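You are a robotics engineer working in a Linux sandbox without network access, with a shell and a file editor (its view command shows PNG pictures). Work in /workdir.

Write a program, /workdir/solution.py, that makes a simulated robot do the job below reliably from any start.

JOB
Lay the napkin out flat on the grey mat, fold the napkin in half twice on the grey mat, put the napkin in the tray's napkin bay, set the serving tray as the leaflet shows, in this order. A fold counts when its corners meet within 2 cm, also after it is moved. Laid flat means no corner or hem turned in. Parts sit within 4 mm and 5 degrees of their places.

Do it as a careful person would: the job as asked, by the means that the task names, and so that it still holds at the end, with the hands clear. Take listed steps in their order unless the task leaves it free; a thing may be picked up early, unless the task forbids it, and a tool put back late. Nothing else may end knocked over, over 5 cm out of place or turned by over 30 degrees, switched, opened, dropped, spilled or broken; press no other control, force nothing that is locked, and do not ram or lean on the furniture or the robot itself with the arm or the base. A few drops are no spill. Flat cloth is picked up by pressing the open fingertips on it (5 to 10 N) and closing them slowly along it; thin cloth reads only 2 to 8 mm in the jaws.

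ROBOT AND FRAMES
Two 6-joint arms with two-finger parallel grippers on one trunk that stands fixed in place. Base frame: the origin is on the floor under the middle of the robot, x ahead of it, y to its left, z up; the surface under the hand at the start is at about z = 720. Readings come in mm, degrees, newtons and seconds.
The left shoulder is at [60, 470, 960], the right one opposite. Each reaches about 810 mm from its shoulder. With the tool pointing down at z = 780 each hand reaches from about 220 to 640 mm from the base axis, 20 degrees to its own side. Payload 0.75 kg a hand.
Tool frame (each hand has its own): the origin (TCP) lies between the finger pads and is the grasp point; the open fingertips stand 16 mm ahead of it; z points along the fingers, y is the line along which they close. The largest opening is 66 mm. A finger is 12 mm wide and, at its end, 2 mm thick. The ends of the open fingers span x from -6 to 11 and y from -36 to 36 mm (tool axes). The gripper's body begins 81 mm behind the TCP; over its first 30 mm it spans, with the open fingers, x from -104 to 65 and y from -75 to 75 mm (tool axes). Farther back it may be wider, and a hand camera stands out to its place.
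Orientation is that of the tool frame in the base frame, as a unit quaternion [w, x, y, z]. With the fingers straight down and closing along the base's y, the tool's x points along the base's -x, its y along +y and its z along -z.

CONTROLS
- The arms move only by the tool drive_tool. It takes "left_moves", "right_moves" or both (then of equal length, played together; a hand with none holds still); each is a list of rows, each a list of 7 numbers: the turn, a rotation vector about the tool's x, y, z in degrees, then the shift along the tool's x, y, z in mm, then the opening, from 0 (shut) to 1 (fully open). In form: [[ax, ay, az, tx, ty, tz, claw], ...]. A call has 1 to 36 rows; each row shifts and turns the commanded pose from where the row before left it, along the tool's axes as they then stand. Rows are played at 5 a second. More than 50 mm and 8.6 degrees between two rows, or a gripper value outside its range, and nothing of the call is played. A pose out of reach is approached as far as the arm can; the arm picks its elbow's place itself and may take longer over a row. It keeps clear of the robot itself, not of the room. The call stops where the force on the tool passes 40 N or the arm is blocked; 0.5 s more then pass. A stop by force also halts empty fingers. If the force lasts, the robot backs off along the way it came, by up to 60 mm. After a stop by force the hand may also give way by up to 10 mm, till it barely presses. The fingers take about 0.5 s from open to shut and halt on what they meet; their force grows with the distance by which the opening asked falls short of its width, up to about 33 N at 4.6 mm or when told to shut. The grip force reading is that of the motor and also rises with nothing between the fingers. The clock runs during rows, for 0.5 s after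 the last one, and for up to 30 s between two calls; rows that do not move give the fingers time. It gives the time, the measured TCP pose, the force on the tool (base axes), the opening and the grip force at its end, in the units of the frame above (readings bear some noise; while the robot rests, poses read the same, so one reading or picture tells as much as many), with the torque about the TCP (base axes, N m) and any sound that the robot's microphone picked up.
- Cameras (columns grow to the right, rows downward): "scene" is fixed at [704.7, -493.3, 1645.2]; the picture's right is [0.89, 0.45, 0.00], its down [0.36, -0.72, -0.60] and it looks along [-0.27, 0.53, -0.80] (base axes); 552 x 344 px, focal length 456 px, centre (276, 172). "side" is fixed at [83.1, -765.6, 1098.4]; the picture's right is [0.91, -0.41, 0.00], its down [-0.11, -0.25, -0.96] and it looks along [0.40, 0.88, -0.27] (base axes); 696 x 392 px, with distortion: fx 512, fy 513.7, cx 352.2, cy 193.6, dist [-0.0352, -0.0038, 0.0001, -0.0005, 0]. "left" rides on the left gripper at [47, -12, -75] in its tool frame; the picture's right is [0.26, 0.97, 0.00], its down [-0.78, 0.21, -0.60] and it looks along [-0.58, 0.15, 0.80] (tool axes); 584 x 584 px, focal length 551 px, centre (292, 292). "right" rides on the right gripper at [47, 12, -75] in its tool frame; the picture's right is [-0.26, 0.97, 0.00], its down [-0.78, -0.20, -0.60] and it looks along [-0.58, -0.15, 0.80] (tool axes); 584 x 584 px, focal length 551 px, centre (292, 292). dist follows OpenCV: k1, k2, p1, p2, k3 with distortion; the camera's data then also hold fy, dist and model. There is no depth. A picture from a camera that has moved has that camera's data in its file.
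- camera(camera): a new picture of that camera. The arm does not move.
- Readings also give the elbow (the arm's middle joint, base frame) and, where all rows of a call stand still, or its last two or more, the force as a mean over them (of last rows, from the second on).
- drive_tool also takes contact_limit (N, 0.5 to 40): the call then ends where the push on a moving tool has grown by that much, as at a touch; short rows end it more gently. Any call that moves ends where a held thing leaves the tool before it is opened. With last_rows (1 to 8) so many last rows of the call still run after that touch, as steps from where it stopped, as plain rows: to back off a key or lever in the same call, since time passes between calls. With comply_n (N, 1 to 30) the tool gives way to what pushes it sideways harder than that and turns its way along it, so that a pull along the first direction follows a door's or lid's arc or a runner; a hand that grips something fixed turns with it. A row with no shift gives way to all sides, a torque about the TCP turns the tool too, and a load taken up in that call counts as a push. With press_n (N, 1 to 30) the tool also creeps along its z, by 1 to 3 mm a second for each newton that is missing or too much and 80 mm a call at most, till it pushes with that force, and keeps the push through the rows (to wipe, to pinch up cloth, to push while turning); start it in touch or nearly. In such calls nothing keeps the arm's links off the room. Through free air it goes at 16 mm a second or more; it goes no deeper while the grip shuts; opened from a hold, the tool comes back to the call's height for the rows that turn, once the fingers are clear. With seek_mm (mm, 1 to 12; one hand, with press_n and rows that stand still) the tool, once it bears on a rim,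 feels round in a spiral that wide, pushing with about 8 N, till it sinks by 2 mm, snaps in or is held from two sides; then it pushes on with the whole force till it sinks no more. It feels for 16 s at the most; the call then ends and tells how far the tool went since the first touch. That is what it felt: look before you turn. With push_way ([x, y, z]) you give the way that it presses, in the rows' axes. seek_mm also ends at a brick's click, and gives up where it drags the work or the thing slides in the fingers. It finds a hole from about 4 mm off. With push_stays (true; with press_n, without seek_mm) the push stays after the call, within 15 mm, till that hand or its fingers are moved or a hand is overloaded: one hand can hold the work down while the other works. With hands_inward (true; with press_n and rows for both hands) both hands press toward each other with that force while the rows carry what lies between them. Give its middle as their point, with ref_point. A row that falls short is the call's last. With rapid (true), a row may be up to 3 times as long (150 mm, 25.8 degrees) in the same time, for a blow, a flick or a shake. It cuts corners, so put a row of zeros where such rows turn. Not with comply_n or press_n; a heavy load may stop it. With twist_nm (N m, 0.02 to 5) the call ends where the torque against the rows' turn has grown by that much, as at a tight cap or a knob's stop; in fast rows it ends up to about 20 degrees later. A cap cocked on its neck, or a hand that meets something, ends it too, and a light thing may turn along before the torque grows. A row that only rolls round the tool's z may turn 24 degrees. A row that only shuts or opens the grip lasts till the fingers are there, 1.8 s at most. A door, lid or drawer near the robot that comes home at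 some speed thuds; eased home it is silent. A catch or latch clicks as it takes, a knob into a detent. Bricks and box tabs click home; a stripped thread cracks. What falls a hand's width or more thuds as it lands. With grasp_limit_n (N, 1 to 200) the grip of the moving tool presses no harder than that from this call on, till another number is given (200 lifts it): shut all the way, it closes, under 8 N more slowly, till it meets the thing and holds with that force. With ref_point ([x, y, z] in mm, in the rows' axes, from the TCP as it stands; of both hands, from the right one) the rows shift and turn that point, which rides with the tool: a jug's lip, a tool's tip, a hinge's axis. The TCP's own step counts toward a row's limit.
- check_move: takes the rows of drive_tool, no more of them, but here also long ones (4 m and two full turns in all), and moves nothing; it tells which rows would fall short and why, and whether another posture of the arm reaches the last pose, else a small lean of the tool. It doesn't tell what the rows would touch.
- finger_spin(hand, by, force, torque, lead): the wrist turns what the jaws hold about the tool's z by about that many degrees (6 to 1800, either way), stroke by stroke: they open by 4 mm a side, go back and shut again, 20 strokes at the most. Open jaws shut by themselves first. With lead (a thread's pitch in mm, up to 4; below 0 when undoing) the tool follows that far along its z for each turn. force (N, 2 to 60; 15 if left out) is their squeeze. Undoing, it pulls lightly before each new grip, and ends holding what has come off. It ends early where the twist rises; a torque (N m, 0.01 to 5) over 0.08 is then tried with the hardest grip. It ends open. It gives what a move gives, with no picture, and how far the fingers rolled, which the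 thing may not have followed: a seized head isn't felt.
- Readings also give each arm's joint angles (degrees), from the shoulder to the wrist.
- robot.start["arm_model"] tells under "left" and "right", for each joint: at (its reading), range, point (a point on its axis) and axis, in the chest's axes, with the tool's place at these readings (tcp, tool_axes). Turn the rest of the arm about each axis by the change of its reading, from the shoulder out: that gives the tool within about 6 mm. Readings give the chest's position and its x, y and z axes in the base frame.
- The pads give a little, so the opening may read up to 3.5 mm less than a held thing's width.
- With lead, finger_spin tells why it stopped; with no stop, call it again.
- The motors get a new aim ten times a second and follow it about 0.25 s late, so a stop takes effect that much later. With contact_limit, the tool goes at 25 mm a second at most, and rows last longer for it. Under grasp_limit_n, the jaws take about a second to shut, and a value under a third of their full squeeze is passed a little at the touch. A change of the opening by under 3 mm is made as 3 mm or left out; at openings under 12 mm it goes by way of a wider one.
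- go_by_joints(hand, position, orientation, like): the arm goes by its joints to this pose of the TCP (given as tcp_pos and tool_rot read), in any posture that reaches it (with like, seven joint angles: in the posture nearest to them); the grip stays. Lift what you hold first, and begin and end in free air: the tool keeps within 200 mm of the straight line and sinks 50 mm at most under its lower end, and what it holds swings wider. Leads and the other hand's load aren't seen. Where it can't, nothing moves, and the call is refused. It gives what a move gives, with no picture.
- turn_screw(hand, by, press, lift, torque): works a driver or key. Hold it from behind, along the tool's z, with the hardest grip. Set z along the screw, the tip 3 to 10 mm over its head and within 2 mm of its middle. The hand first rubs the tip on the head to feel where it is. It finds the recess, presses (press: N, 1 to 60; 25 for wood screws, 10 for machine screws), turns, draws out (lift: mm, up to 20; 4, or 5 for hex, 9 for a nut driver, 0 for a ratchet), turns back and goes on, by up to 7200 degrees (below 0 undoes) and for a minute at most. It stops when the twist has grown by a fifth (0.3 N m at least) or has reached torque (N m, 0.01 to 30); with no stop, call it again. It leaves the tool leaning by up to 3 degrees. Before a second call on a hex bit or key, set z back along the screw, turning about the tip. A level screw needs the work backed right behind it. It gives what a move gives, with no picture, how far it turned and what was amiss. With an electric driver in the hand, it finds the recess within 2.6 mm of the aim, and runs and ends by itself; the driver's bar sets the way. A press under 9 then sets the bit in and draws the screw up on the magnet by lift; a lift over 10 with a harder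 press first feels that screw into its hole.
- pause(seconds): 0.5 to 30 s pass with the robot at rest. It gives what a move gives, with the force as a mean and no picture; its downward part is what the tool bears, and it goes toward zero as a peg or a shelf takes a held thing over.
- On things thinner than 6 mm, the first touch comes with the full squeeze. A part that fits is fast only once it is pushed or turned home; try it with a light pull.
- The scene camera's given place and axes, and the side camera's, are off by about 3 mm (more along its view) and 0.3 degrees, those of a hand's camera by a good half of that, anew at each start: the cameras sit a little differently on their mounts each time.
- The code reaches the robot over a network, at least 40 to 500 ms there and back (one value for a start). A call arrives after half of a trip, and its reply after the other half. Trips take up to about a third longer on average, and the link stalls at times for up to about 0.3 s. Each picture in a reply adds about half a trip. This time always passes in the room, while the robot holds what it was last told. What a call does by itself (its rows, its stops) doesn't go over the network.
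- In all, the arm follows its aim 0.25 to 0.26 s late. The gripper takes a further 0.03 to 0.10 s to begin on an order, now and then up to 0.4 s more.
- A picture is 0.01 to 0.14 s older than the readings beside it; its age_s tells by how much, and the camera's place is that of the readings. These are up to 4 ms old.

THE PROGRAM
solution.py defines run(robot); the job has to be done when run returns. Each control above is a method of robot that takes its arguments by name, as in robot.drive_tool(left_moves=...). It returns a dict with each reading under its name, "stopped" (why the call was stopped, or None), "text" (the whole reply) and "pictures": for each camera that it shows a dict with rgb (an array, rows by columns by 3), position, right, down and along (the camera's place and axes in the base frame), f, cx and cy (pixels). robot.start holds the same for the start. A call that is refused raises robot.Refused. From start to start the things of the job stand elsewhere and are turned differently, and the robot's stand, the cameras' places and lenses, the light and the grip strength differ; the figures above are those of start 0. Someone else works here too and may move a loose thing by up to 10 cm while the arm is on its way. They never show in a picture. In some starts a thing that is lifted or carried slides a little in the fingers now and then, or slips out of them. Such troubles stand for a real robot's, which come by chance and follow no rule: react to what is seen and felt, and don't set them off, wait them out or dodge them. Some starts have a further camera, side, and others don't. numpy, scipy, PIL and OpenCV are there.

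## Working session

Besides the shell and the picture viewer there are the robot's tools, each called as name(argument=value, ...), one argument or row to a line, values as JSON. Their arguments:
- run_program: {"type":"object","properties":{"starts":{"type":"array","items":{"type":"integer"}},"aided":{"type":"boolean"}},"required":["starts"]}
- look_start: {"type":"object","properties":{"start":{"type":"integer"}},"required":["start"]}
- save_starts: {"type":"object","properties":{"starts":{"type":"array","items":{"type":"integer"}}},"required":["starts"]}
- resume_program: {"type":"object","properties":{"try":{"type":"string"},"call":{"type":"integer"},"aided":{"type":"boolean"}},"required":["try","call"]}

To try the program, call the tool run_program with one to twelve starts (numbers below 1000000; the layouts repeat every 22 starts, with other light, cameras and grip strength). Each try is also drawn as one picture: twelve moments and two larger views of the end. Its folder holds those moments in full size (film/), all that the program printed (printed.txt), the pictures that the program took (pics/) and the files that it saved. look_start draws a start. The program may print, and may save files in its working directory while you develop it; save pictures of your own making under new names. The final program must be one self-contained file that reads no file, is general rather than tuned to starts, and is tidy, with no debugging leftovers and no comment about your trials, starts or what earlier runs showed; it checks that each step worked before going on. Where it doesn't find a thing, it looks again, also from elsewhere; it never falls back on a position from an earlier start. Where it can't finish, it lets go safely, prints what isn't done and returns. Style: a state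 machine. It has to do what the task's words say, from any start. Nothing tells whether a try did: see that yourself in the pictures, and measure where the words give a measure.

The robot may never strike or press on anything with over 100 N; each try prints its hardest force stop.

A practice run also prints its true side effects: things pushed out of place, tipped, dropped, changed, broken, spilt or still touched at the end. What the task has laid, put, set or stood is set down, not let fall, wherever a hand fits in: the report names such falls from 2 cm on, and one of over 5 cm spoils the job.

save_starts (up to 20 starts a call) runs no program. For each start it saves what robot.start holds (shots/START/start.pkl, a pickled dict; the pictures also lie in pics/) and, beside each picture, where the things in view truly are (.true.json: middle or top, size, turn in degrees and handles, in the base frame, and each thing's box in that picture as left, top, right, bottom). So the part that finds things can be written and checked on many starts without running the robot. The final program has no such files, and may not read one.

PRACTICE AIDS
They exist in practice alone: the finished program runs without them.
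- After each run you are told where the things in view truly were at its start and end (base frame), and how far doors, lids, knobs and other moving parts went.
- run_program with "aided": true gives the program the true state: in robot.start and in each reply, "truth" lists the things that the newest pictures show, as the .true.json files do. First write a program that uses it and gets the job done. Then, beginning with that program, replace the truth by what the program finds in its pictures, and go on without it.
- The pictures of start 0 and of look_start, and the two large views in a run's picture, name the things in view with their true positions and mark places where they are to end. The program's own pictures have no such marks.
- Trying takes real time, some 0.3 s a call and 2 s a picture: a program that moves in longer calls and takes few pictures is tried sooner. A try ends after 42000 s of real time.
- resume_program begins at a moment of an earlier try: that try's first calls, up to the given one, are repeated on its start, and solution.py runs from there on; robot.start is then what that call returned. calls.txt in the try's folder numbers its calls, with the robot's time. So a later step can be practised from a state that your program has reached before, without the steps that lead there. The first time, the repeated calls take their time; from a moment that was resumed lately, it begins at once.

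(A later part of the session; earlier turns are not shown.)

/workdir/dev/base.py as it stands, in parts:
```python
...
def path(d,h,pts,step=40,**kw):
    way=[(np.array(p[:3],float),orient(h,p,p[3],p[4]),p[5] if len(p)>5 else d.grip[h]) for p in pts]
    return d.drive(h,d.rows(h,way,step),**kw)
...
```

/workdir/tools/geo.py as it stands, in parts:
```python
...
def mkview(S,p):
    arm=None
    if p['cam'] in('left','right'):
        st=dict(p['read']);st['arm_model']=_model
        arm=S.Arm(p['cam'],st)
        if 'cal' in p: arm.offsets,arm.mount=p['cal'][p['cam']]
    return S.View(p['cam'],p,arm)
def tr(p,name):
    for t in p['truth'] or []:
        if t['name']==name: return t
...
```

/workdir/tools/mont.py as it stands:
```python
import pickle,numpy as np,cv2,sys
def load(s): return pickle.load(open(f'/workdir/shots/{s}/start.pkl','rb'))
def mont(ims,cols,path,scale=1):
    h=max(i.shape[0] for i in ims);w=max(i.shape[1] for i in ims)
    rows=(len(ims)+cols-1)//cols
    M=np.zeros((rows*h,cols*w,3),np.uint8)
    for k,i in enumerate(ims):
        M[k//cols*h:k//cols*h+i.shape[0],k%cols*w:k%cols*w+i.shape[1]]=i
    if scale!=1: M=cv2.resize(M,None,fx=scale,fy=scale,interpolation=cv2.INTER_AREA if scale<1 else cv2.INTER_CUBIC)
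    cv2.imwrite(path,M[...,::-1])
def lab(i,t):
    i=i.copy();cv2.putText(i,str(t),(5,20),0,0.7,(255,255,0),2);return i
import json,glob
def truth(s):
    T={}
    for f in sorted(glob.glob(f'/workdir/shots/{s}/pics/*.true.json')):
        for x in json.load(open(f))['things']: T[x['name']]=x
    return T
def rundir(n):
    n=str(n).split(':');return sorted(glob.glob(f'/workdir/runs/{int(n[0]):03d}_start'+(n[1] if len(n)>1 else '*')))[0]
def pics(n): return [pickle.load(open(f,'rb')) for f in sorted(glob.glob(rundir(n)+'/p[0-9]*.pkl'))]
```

View /workdir/view/a.png

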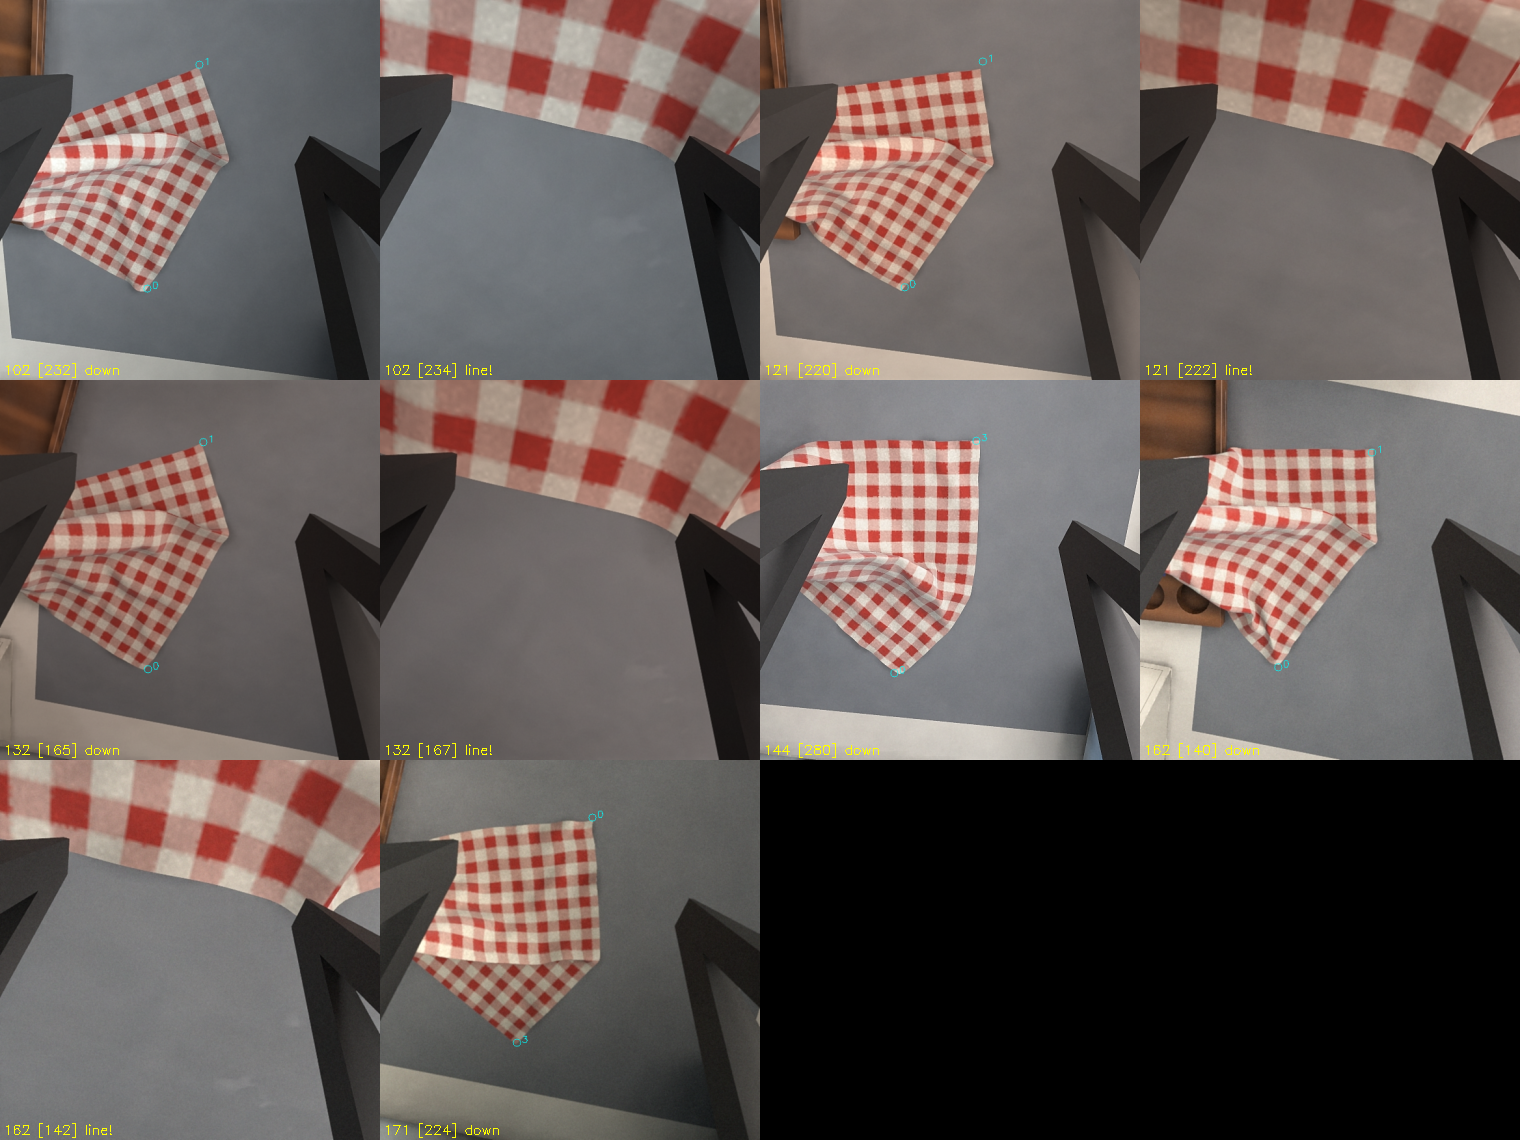

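```bash
cd /workdir && cat tools/geo.py | head -70; python3 tools/first.py 216 settle_strip 380 240 4; cp view/m.png view/a.png
```

```text
import sys;sys.path.insert(0,'/workdir/tools')
import os;os.path.exists("/workdir/view/m.png") and os.remove("/workdir/view/m.png")
from mont import *
from scipy.spatial.transform import Rotation as Rot
from scipy.optimize import least_squares
np.set_printoptions(suppress=True,precision=2,linewidth=200)
def camR(p):
    R=np.array([p['right'],p['down'],p['along']]).T
    u,_,vt=np.linalg.svd(R); return u@vt
def proj(p,X,R=None,C=None):
    R=camR(p) if R is None else R; C=p['position'] if C is None else C
    c=(np.atleast_2d(X)-C)@R
    x=c[:,:2]/c[:,2:]
    if 'dist' in p:
        k=p['dist'];r2=(x**2).sum(1,keepdims=True);x=x*(1+k[0]*r2+k[1]*r2**2)
    return x*[p['f'],p.get('fy',p['f'])]+[p['cx'],p['cy']]
def circ(c,r,n=40):
    a=np.linspace(0,2*np.pi,n);return np.c_[c[0]+r*np.cos(a),c[1]+r*np.sin(a),np.full(n,c[2])]
def trayT(t):
    a=np.radians(t['yaw']+90);R=np.array([[np.cos(a),-np.sin(a),0],[np.sin(a),np.cos(a),0],[0,0,1]])
    return lambda X:np.atleast_2d(X)@R.T+[t['centre'][0],t['centre'][1],0]
def draw(im,p,X,col=(0,255,255),R=None,C=None,s=1):
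    R_=camR(p) if R is None else R; C_=p['position'] if C is None else C
    if (((X-C_)@R_)[:,2]<10).any(): return
    u=proj(p,X,R,C)
    cv2.polylines(im,[np.round((u*s-0.5)*16).astype(np.int32)],False,col,1,cv2.LINE_AA,4)
def overlay(p,T,R=None,C=None):
    im=p['rgb'].copy();f=trayT(T['serving tray'])
    rect=np.array([[-165,-135,740],[165,-135,740],[165,135,740],[-165,135,740],[-165,-135,740.]])
    for i in range(4): draw(im,p,f(np.linspace(rect[i],rect[i+1],2)),R=R,C=C)
    for k,r,z in [('salt pot',22,766),('oregano pot',22,766),('pepper pot',22,766),('oil cruet',11,815),('blue lid',22,728),('green lid',22,728),('black lid',22,728),('yellow stopper',11.5,744)]:
        draw(im,p,circ([*T[k]['centre'][:2],z],r),R=R,C=C)
    return im
def ortho(p,x0,x1,y0,y1,z,res=1.0,f=None,R=None,C=None):
    xs=np.arange(x1,x0,-res);ys=np.arange(y1,y0,-res)
    X=np.stack([*np.meshgrid(xs,ys,indexing='ij'),np.full((len(xs),len(ys)),float(z))],-1).reshape(-1,3)
    if f: X=f(X)
    u=(proj(p,X,R,C)-0.5).reshape(len(xs),len(ys),2).astype(np.float32)
    return cv2.remap(p['rgb'],u[...,0],u[...,1],cv2.INTER_CUBIC)
def grid(im,x1,y1,res,step=50):
    im=im.copy()
    for x in np.arange(np.floor(x1/step)*step,x1-im.shape[0]*res,-step):
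        r=int((x1-x)/res);cv2.line(im,(0,r),(12,r),(0,255,255),1);cv2.putText(im,str(int(x)),(14,r+4),0,0.4,(0,255,255),1)
    for y in np.arange(np.floor(y1/step)*step,y1-im.shape[1]*res,-step):
        r=int((y1-y)/res);cv2.line(im,(r,0),(r,12),(0,255,255),1);cv2.putText(im,str(int(y)),(r-10,24),0,0.4,(0,255,255),1)
    return im
import types
def lib():
    m=types.ModuleType('lib'); src=''.join(open(f).read() for f in sorted(glob.glob('/workdir/src/[a-y]_*.py')))
    m.log=print; exec(compile(src,'lib','exec'),m.__dict__); return m
_model=load(0)['arm_model']
def mkview(S,p):
    arm=None
    if p['cam'] in('left','right'):
        st=dict(p['read']);st['arm_model']=_model
        arm=S.Arm(p['cam'],st)
        if 'cal' in p: arm.offsets,arm.mount=p['cal'][p['cam']]
    return S.View(p['cam'],p,arm)
def tr(p,name):
    for t in p['truth'] or []:
        if t['name']==name: return t
def marked(S,p):
    v=mkview(S,p);im=p['rgb'].copy();n=tr(p,'napkin')
    if n:
        for k,u in enumerate(v.project(np.array(n['own_corners']))):
            if abs(u).max()<3000:
                cv2.circle(im,tuple(int(x) for x in u),6,(0,255,255),1);cv2.putText(im,str(k),(int(u[0])+7,int(u[1])),0,0.5,(0,255,255),1)
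    return im
def vortho(v,x0,x1,y0,y1,z=721,res=1.0):
    xs=np.arange(x1,x0,-res);ys=np.arange(y1,y0,-res)
```

View /workdir/view/a.png

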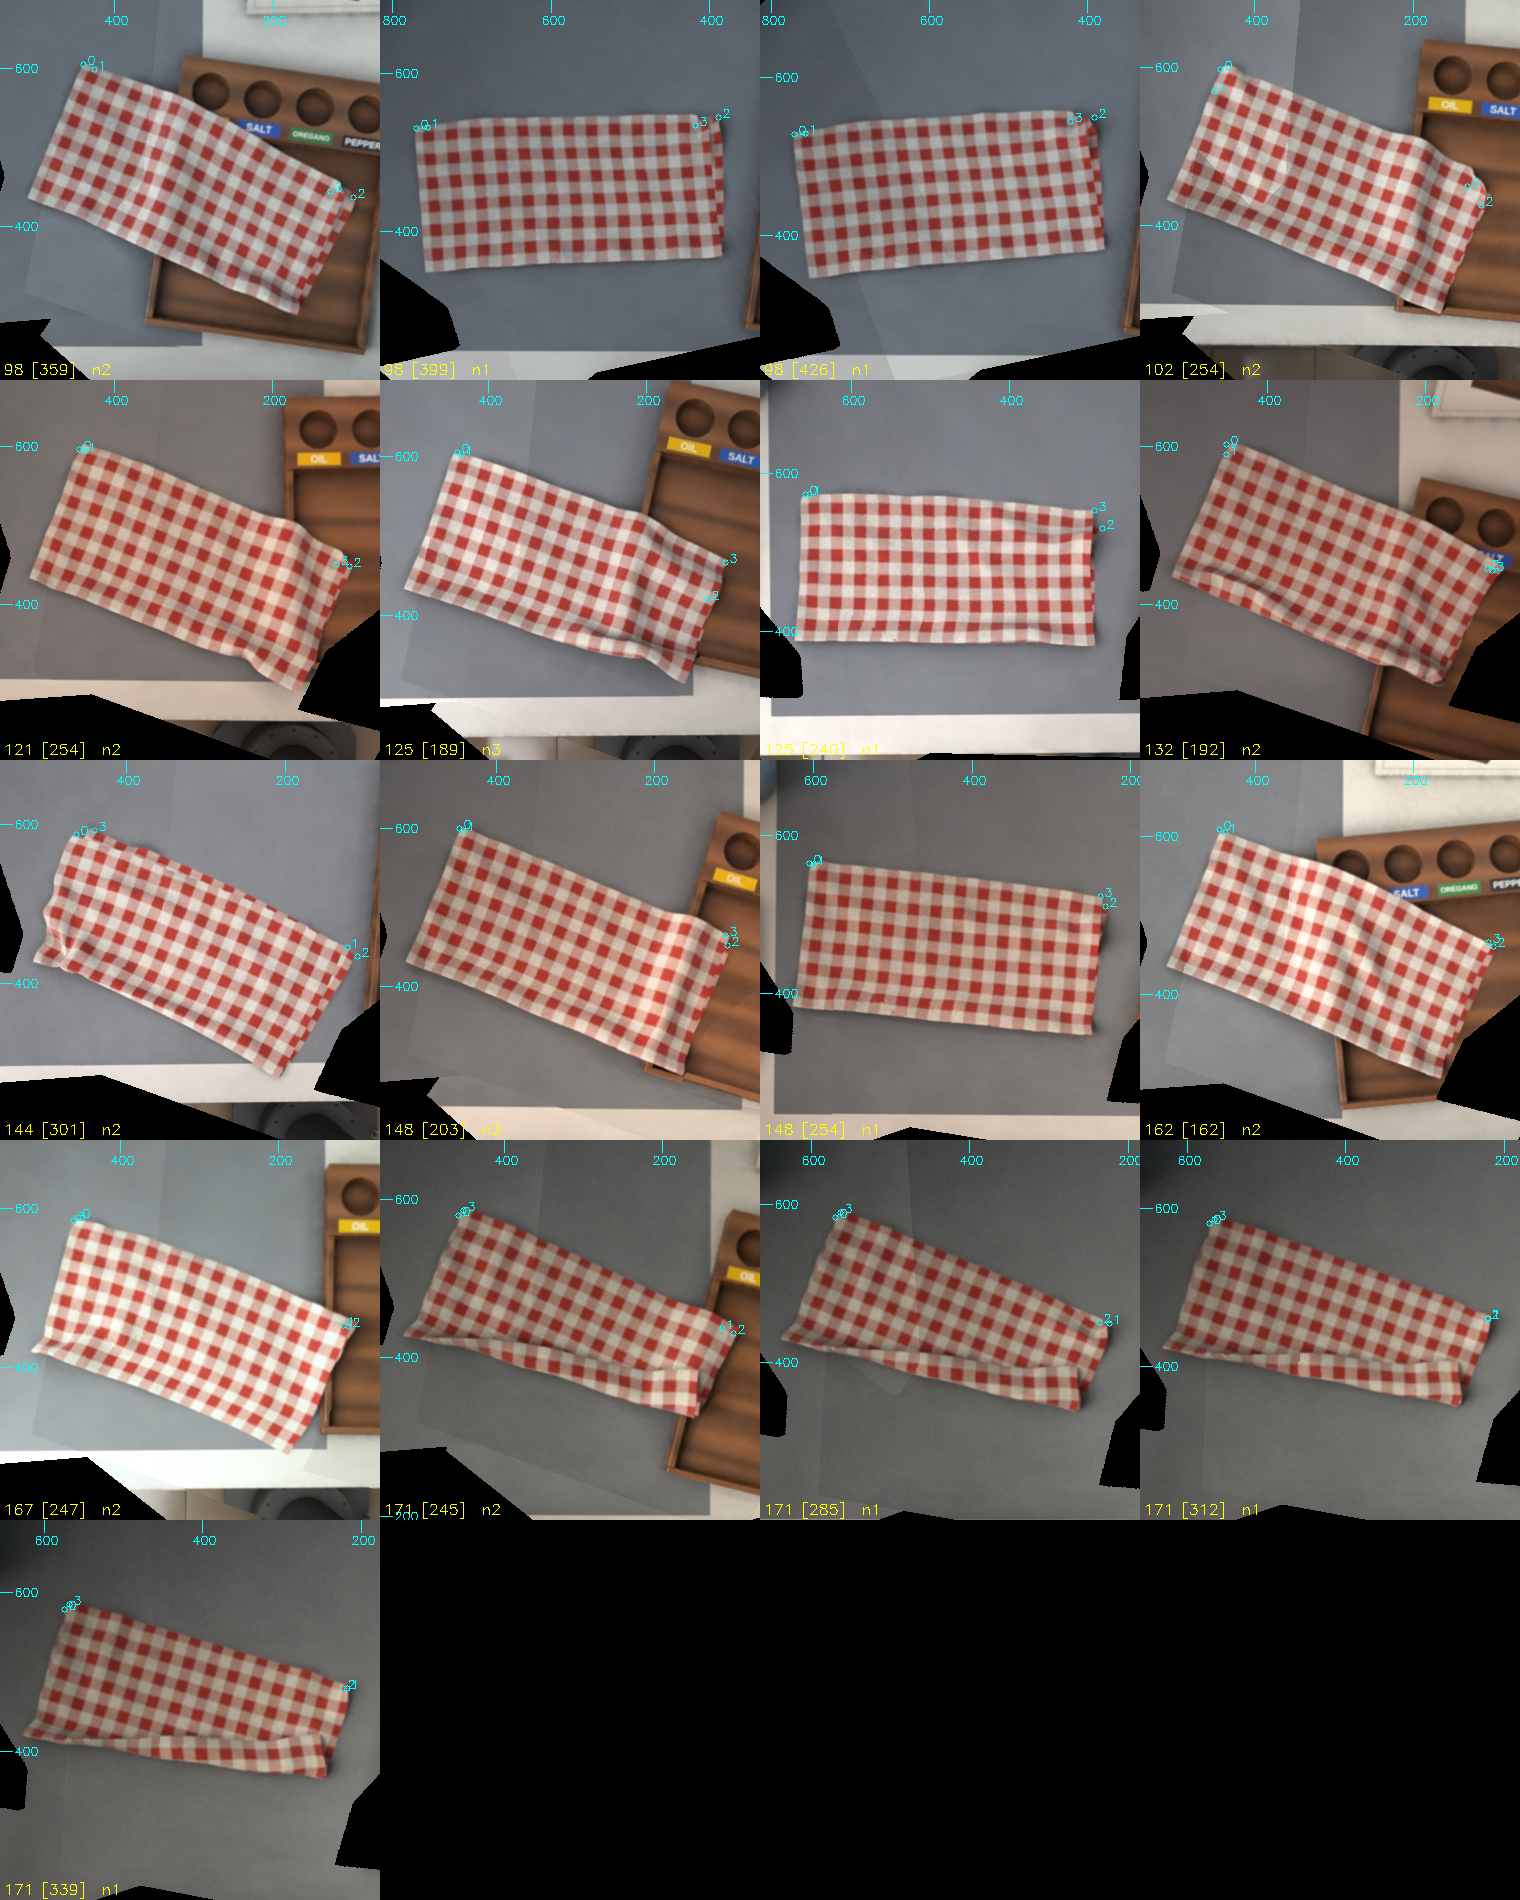

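```bash
cd /workdir && python3 tools/tag.py 216 "stow" "scoop" 300 0 5; cp view/m.png view/a.png; for s in 98 102 121 125 132 144 148 162 167; do echo "== $s"; awk '/== stow/{f=1} /== check/{f=0} f' runs/216_start$s/log.txt | grep -E "toe|scoop w" | tr '\n' ' '; echo; done
```

```text
== 98
[505]    toe [-1.7 12.1  2.5] [506]    scoop w 2.4 
== 102
[328]    toe [-1.6 13.8 -0.8] [329]    scoop w 3.5 
== 121
[326]    toe [ 1.1 11.9 -0.1] [327]    scoop w 2.4 
== 125
[301]    toe [-0.3 13.   1. ] [302]    scoop w 0.0 [321]    toe [ 0.4 13.5  0.3] [322]    scoop w 0.0 [341]    toe [-1.2 12.7  0.4] [342]    scoop w 2.1 
== 132
[264]    toe [ 3.1 13.2 -0.5] [265]    scoop w 2.3 
== 144
[373]    toe [ 3.6 13.2 -0.5] [374]    scoop w 1.8 
== 148
[315]    toe [ 4.8 12.1  3.1] [316]    scoop w 0.0 [335]    toe [ 5.1 12.9  4.1] [336]    scoop w 0.0 [355]    toe [ 4.3 12.4  2.7] [356]    scoop w 0.0 [375]    toe [ 6.  11.7  2.5] [376]    scoop w 0.0 [395]    toe [ 6.2 11.6  2. ] [396]    scoop w 0.0 [415]    toe [ 7.6 11.7  2.9] [416]    scoop w 0.0 
== 162
[234]    toe [ 0.5 13.5 -0.7] [235]    scoop w 2.8 
== 167
[303]    toe [ 8.1 11.5  3.8] [304]    scoop w 1.7 
```

View /workdir/view/a.png

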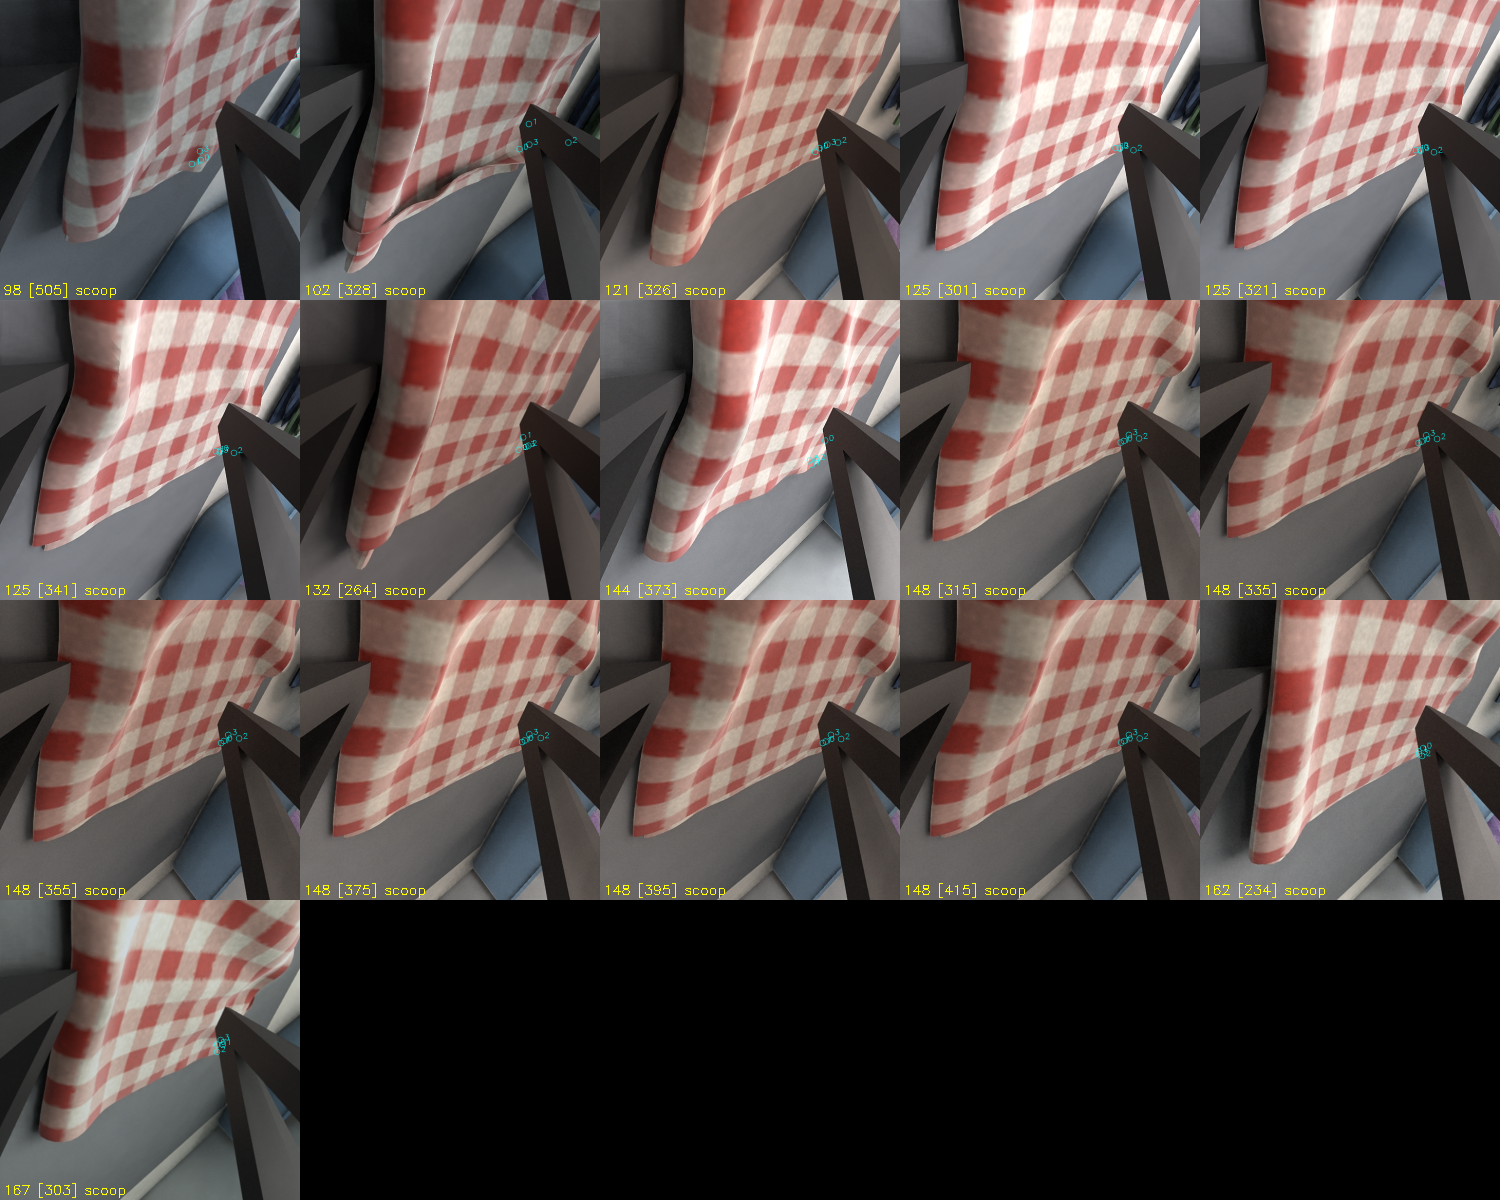

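```bash
cd /workdir && python3 tools/tag.py 216:98,125,148,121,162,132 "take_end fold_second" "arch! scoop lifted" 250 0 6; cp view/m.png view/a.png; for s in 98 102 121 125 132 144 148 162 167 171; do echo "== $s aw $(( (s/22)%2==0 ? 36 : 24 ))"; awk '/== take_end/{f=1} /== (fold_second|recover)/{f=0} f' runs/216_start$s/log.txt | grep -E "toe|scoop w|mouth|!!" | cut -d']' -f2- | tr -s ' ' | tr '\n' ' '; echo; done
```

```text
== 98 aw 36
 mouth [27.9 4.7 0. ] 0.19  toe [0. 7.2 4.1]  scoop w 0.0  !! take_end the fingers did not get hold of the cloth  mouth [27.5 8.6 0. ] 0.27  toe [0.5 8.3 4. ]  scoop w 1.1  !! take_end the fingers did not get hold of the cloth  mouth [17.4 17.7 0. ] 0.13  toe [0. 8.5 2.8]  scoop w 2.2 
== 102 aw 36
 mouth [-2. 0.1 0. ] 0.13  toe [-0.7 8.4 0. ]  scoop w 2.3 
== 121 aw 24
 mouth [-2.5 2.6 0. ] 0.43  toe [ 1.5 9.3 -0.5]  scoop w 1.9 
== 125 aw 24
 mouth [-6.5 7.4 0. ] 0.4  toe [1.2 8.8 1.5]  scoop w 1.6  !! take_end the fingers did not get hold of the cloth  mouth [ 0.6 16. 0. ] 0.15  toe [-0.2 9.8 2.1]  scoop w 2.5 
== 132 aw 36
 mouth [-1.6 3.9 0. ] 0.19  toe [ 1.5 10.1 -1.6]  scoop w 2.0 
== 144 aw 36
 mouth [-2. -2.4 0. ] 0.43  toe [ 2.6 9.5 -0.2]  scoop w 2.1 
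== 148 aw 36
 mouth [-8.2 -0.9 0. ] 0.22  toe [4.3 6.7 5.9]  scoop w 1.6  !! take_end the fingers did not get hold of the cloth  mouth [-5.5 4.6 0. ] 0.25  toe [3.3 7.1 3.4]  scoop w 1.9 
== 162 aw 24
 mouth [15.1 -0.3 0. ] 0.41  toe [3.3 8. 1.5]  scoop w 1.9 
== 167 aw 24
 mouth [-15.7 7.3 0. ] 0.29  toe [6. 5.8 4.6]  scoop w 1.9 
== 171 aw 24
 mouth [11.4 7.4 0. ] 0.21  toe [5.1 6.4 5. ]  scoop w 0.0  !! take_end the fingers did not get hold of the cloth  mouth [8.2 5.7 0. ] 0.17  toe [4.5 7.8 3.9]  scoop w 1.7  !! take_end the fingers did not get hold of the cloth  mouth [16.3 2.8 0. ] 0.22  toe [4.8 7. 5. ]  scoop w 0.0  !! take_end the fingers did not get hold of the cloth  mouth [13.2 4.4 0. ] 0.22  toe [5.6 5.6 6.9]  scoop w 0.0  !! take_end the fingers did not get hold of the cloth 
```

View /workdir/view/a.png

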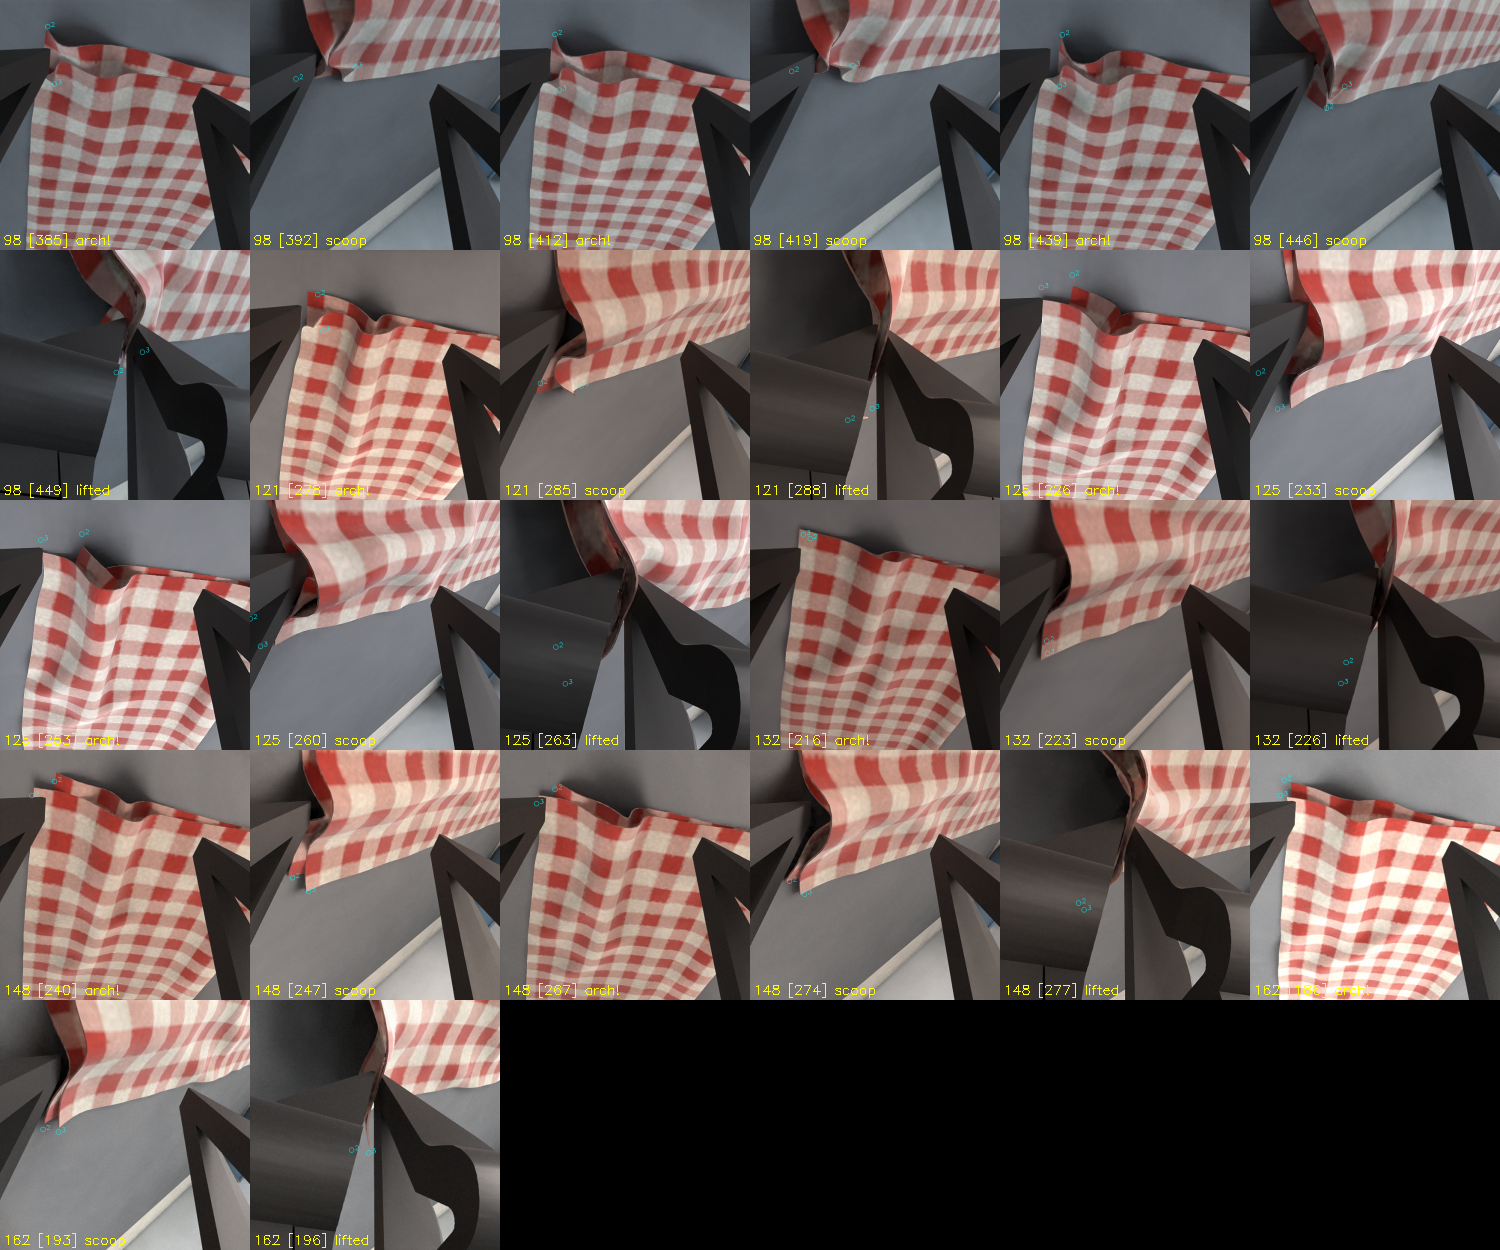

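```bash
cd /workdir && sed -n 70,110p tools/geo.py; cat tools/mont.py | head -30; cat tools/relief.py; for r in $(ls runs | sed 's/_start.*//' | sort -u | awk '$1>=170'); do a=$(cat runs/${r}_start*/log.txt 2>/dev/null | grep -c "^\[.*\]    frame"); b=$(cat runs/${r}_start*/log.txt 2>/dev/null | grep -c "== take_end"); echo -n "$r:$a/$b "; done; df -h /workdir | tail -1
```

```text
    xs=np.arange(x1,x0,-res);ys=np.arange(y1,y0,-res)
    X=np.stack([*np.meshgrid(xs,ys,indexing='ij'),np.full((len(xs),len(ys)),float(z))],-1)
    u=v.project(X).astype(np.float32)
    return cv2.remap(v.rgb,u[...,0],u[...,1],cv2.INTER_CUBIC)
def topview(S,p,box=(250,750,0,600),res=1.0):
    im=grid(vortho(mkview(S,p),*box,721,res),box[1],box[3],res);n=tr(p,'napkin')
    if n:
        for k,c in enumerate(n['own_corners']):
            u=(int((box[3]-c[1])/res),int((box[1]-c[0])/res));cv2.circle(im,u,4,(0,255,255),1);cv2.putText(im,str(k),(u[0]+5,u[1]),0,0.5,(0,255,255),1)
    return im
import re
def survey(S,s,run=101):
    P=pics(f'{run}:{s}'); txt=open(rundir(f'{run}:{s}')+'/printed.txt').read(); L=[l for l in txt.splitlines() if l.startswith('[')]
    cal={n:[np.array(json.loads(x)) for x in re.findall(r'\[.*?\]',l)] for n,l in zip(('left','right'),L)}
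    T={}
    for p in P:
        p['cal']=cal
        for t in p['truth']: T[t['name']]=t
    return [mkview(S,p) for p in P if p['cam']!='scene'],T
import pickle,numpy as np,cv2,sys
def load(s): return pickle.load(open(f'/workdir/shots/{s}/start.pkl','rb'))
def mont(ims,cols,path,scale=1):
    h=max(i.shape[0] for i in ims);w=max(i.shape[1] for i in ims)
    rows=(len(ims)+cols-1)//cols
    M=np.zeros((rows*h,cols*w,3),np.uint8)
    for k,i in enumerate(ims):
        M[k//cols*h:k//cols*h+i.shape[0],k%cols*w:k%cols*w+i.shape[1]]=i
    if scale!=1: M=cv2.resize(M,None,fx=scale,fy=scale,interpolation=cv2.INTER_AREA if scale<1 else cv2.INTER_CUBIC)
    cv2.imwrite(path,M[...,::-1])
def lab(i,t):
    i=i.copy();cv2.putText(i,str(t),(5,20),0,0.7,(255,255,0),2);return i
import json,glob
def truth(s):
    T={}
    for f in sorted(glob.glob(f'/workdir/shots/{s}/pics/*.true.json')):
        for x in json.load(open(f))['things']: T[x['name']]=x
    return T
def rundir(n):
    n=str(n).split(':');return sorted(glob.glob(f'/workdir/runs/{int(n[0]):03d}_start'+(n[1] if len(n)>1 else '*')))[0]
def pics(n): return [pickle.load(open(f,'rb')) for f in sorted(glob.glob(rundir(n)+'/p[0-9]*.pkl'))]
"""relief.py "run[:start] ..." [cols] [states]: top view and relief of every three-view look"""
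import sys;sys.path.insert(0,'/workdir/tools')
from geo import *
import warnings;warnings.simplefilter('ignore')
S=lib();ims=[]
ids=[r if ':' in r else r+':'+d.split('start')[1] for r in sys.argv[1].split() for d in ([0] if ':' in r else sorted(glob.glob(f'/workdir/runs/{r}_start*')))]
for rid in ids:
    P=[p for p in pics(rid) if p['tag']=='stereo' and (len(sys.argv)<4 or p['state'] in sys.argv[3])]
    for k in range(0,len(P)-2,3):
        V=[mkview(S,p) for p in P[k:k+3]];n=tr(P[k],'napkin');c=np.array(n['centre'],float) if n else S.Lying(V,725).frame.middle
        xs=np.arange(c[0]+130,c[0]-129,-2.);ys=np.arange(c[1]+130,c[1]-129,-2.)
        X=np.stack([*np.meshgrid(xs,ys,indexing='ij'),np.full((130,130),720.)],-1)
        H=S.relief(V,X);im=vortho(V[0],c[0]-130,c[0]+130,c[1]-130,c[1]+130,726,1)[:260,:260].copy()
        col=cv2.resize(cv2.applyColorMap(((H+2).clip(0,32)*7.9).astype(np.uint8),cv2.COLORMAP_TURBO)[:,:,::-1].copy(),(260,260),interpolation=0)
        o=np.array(n['own_corners']) if n else np.zeros((1,3))
        cv2.putText(im,f"{rid} [{P[k]['calls']}] gap {np.linalg.norm(o[:,None]-o,axis=-1).max():.0f}",(3,254),0,0.45,(255,255,0),1);ims+=[im,col]
mont(ims,int(sys.argv[2]) if len(sys.argv)>2 else 6,'/workdir/view/m.png')
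170:0/0 171:0/0 172:0/0 173:0/0 174:0/0 175:0/0 176:0/0 177:0/0 178:0/0 179:0/0 180:0/0 181:0/0 182:0/0 183:0/0 184:0/0 185:0/0 186:0/0 187:0/0 188:0/0 189:0/0 190:0/0 191:0/0 192:0/0 193:0/0 194:0/0 195:0/0 196:0/0 197:0/0 198:0/0 199:0/0 200:0/0 201:0/0 202:0/0 203:0/0 204:0/0 205:0/0 206:0/0 207:0/0 208:0/0 209:0/0 210:1/0 211:1/0 212:1/0 213:1/0 214:23/30 215:0/0 216:35/17 /dev/vda        252G   21G   61G  26% /
```

```bash
cd /workdir && cat src/c_plan.py | sed -n 1,62p; cat dev/main.py
```

```text
# ------------------------------------------------------ the table from above

CELL = 2.0
PLAN_CORNER, PLAN_CELLS = np.array([130.0, -560.0]), (390, 740)
MAT_SIZE, TRAY_SIZE = np.array([540.0, 560.0]), np.array([330.0, 270.0])
TRAY_TOP, BAY_FLOOR = TABLE + 20, TABLE + 6


def plan(level):
    """A grid of points over the table: rows run along x, columns along y."""
    cells = np.moveaxis(np.indices(PLAN_CELLS), 0, -1)
    return np.dstack([PLAN_CORNER + cells * CELL, np.full(PLAN_CELLS, level)])


def mosaic(views, images, points):
    """What most of the views show at the points."""
    with warnings.catch_warnings(action="ignore"):
        return np.nanmedian([view.shows(image, points) for view, image in zip(views, images)], 0)


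def disc(size):
    size = max(int(size), 1) | 1
    return cv2.getStructuringElement(cv2.MORPH_ELLIPSE, (size, size))


def balanced(view):
    """The picture, smoothed a little and rid of its colour cast."""
    rgb = cv2.GaussianBlur(view.rgb.astype(np.float32), (0, 0), 0.9)
    pixels = rgb[view.free() > 0][::7]
    pixels = pixels[(pixels.max(1) < 245) & (pixels.min(1) > 45) & (pixels.min(1) > 0.72 * pixels.max(1))]
    cast = np.median(pixels / pixels.mean(1, keepdims=True), 0) if len(pixels) > 500 else 1.0
    return rgb / np.float32(cast)


class Frame:
    """A rectangle on the table, or an array of them."""

    def __init__(self, middle, yaw, size):
        self.middle, self.yaw, self.size = at(middle, TABLE), yaw, np.asarray(size)

    def place(self, x, y, z=TABLE):
        x, y = np.asarray(x)[..., None], np.asarray(y)[..., None]
        return at(self.middle + heading(self.yaw) * x + heading(self.yaw + 90) * y, z)

    def own(self, points):
        return ((np.asarray(points) - self.middle) @ turn(0, 0, self.yaw))[..., :2]

    def margin(self, points):
        """How far the points lie inside the rectangle."""
        return (self.size / 2 - np.abs(self.own(points))).min(-1)

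    @property
    def corners(self):
        return np.stack([self.place(*(self.size / 2 * signs)) for signs in ([-1, -1], [1, -1], [1, 1], [-1, 1])], -2)

    @property
    def outline(self):
        return np.concatenate(np.linspace(self.corners, np.roll(self.corners, 1, -2), 8, endpoint=False), -2)

    @classmethod
def order():
    """options of this run; resumed runs take theirs in turn from the queue"""
    plan = json.load(open('/workdir/plan.json')); opt = dict(plan.get('all', {}))
    if _D.first['time'] > 1:
        for n, o in enumerate(plan['queue']):
            if o['start'] != start_no(): continue
            try: os.mkdir(f'/workdir/var/{n}'); opt.update(o); break
            except FileExistsError: pass
        else: raise SystemError('no order')
    return opt
def O(key, default): return _D.opt.get(key, default)
def run(robot):
    _D.first = dict(robot.start); _D.opt = order(); job = Job(dev_body(robot)); state = 'survey'
    if 'state' in _D.opt: state = load_state(job, _D.opt['state']); state = O('begin', state); job.troubles = 0
    _D.begun = _D.calls; log('options', _D.opt)
    try: job.run(state)
    except Exception: log(traceback.format_exc()); print(traceback.format_exc()[-40:])
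    log(f'== end t={_D.now} real={time.time() - _D.t0:.0f}')
```

```bash
cd /workdir && cat > tools/looks.py <<'E'
"""looks.py RUN...: index the looks at strips and squares"""
import sys;sys.path.insert(0,'/workdir/tools')
from geo import *
F='/workdir/looks.pkl'
def index(): return pickle.load(open(F,'rb')) if os.path.exists(F) else {}
def get(S,e):
    P=[pickle.load(open(f,'rb')) for f in e['files']];return [mkview(S,p) for p in P]
if __name__=='__main__':
    I=index()
    for r in sys.argv[1:]:
        for d in sorted(glob.glob(f'/workdir/runs/{r}_start*')):
            last=None
            for f in sorted(glob.glob(d+'/p[0-9]*.pkl')):
                p=pickle.load(open(f,'rb'));n=tr(p,'napkin')
                if p['cam']!='left' or p['tag'] not in('stereo','down') or p['state'] not in('settle_strip','check_strip','check_square','check_bay','stow'):
                    last=None;continue
                if last and last['state']==p['state'] and last['tag']==p['tag'] and p['calls']-last['end']<=2: last['files'].append(f);last['end']=p['calls']
                else: last=I[(int(r),int(d.split('start')[1]),p['calls'])]=dict(state=p['state'],tag=p['tag'],files=[f],end=p['calls'],c=None)
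                if n: last['c']=np.array(n['own_corners'],float);last['n']=n
    pickle.dump(I,open(F,'wb'))
    from collections import Counter
    print(Counter((k[0],e['state'],e['tag']) for k,e in I.items() if str(k[0]) in sys.argv))
E
time python3 tools/looks.py $(seq 180 216); python3 -c "
import pickle
I=pickle.load(open('looks.pkl','rb'));k=[k for k in I if k[:2]==(216,162)][-1];print(I[k]['n'])"
```

```text
Counter({(214, 'settle_strip', 'down'): 42, (216, 'settle_strip', 'down'): 29, (216, 'check_square', 'stereo'): 25, (192, 'settle_strip', 'down'): 19, (214, 'check_square', 'stereo'): 12, (214, 'check_bay', 'stereo'): 11, (216, 'check_bay', 'stereo'): 11, (192, 'check_square', 'down'): 6, (189, 'check_square', 'down'): 1, (190, 'check_square', 'down'): 1})
{'name': 'napkin', 'centre': [410.0, 152.0, 728.0], 'corners': [[322.0, 50.0, 736.0], [508.0, 65.0, 727.0], [497.0, 249.0, 727.0], [303.0, 234.0, 727.0]], 'top_z': 740.0, 'own_corners': [[487.0, 250.0, 727.0], [486.0, 247.0, 727.0], [496.0, 245.0, 731.0], [497.0, 249.0, 727.0]], 'lies_open': 0.26}
real	0m7.401s
user	0m1.230s
sys	0m2.218s
```

```bash
cd /workdir && python3 tools/relief.py "216:102 216:121 216:132 216:144 216:162 216:167" 6; cp view/m.png view/a.png
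```

```text
(no output)
```

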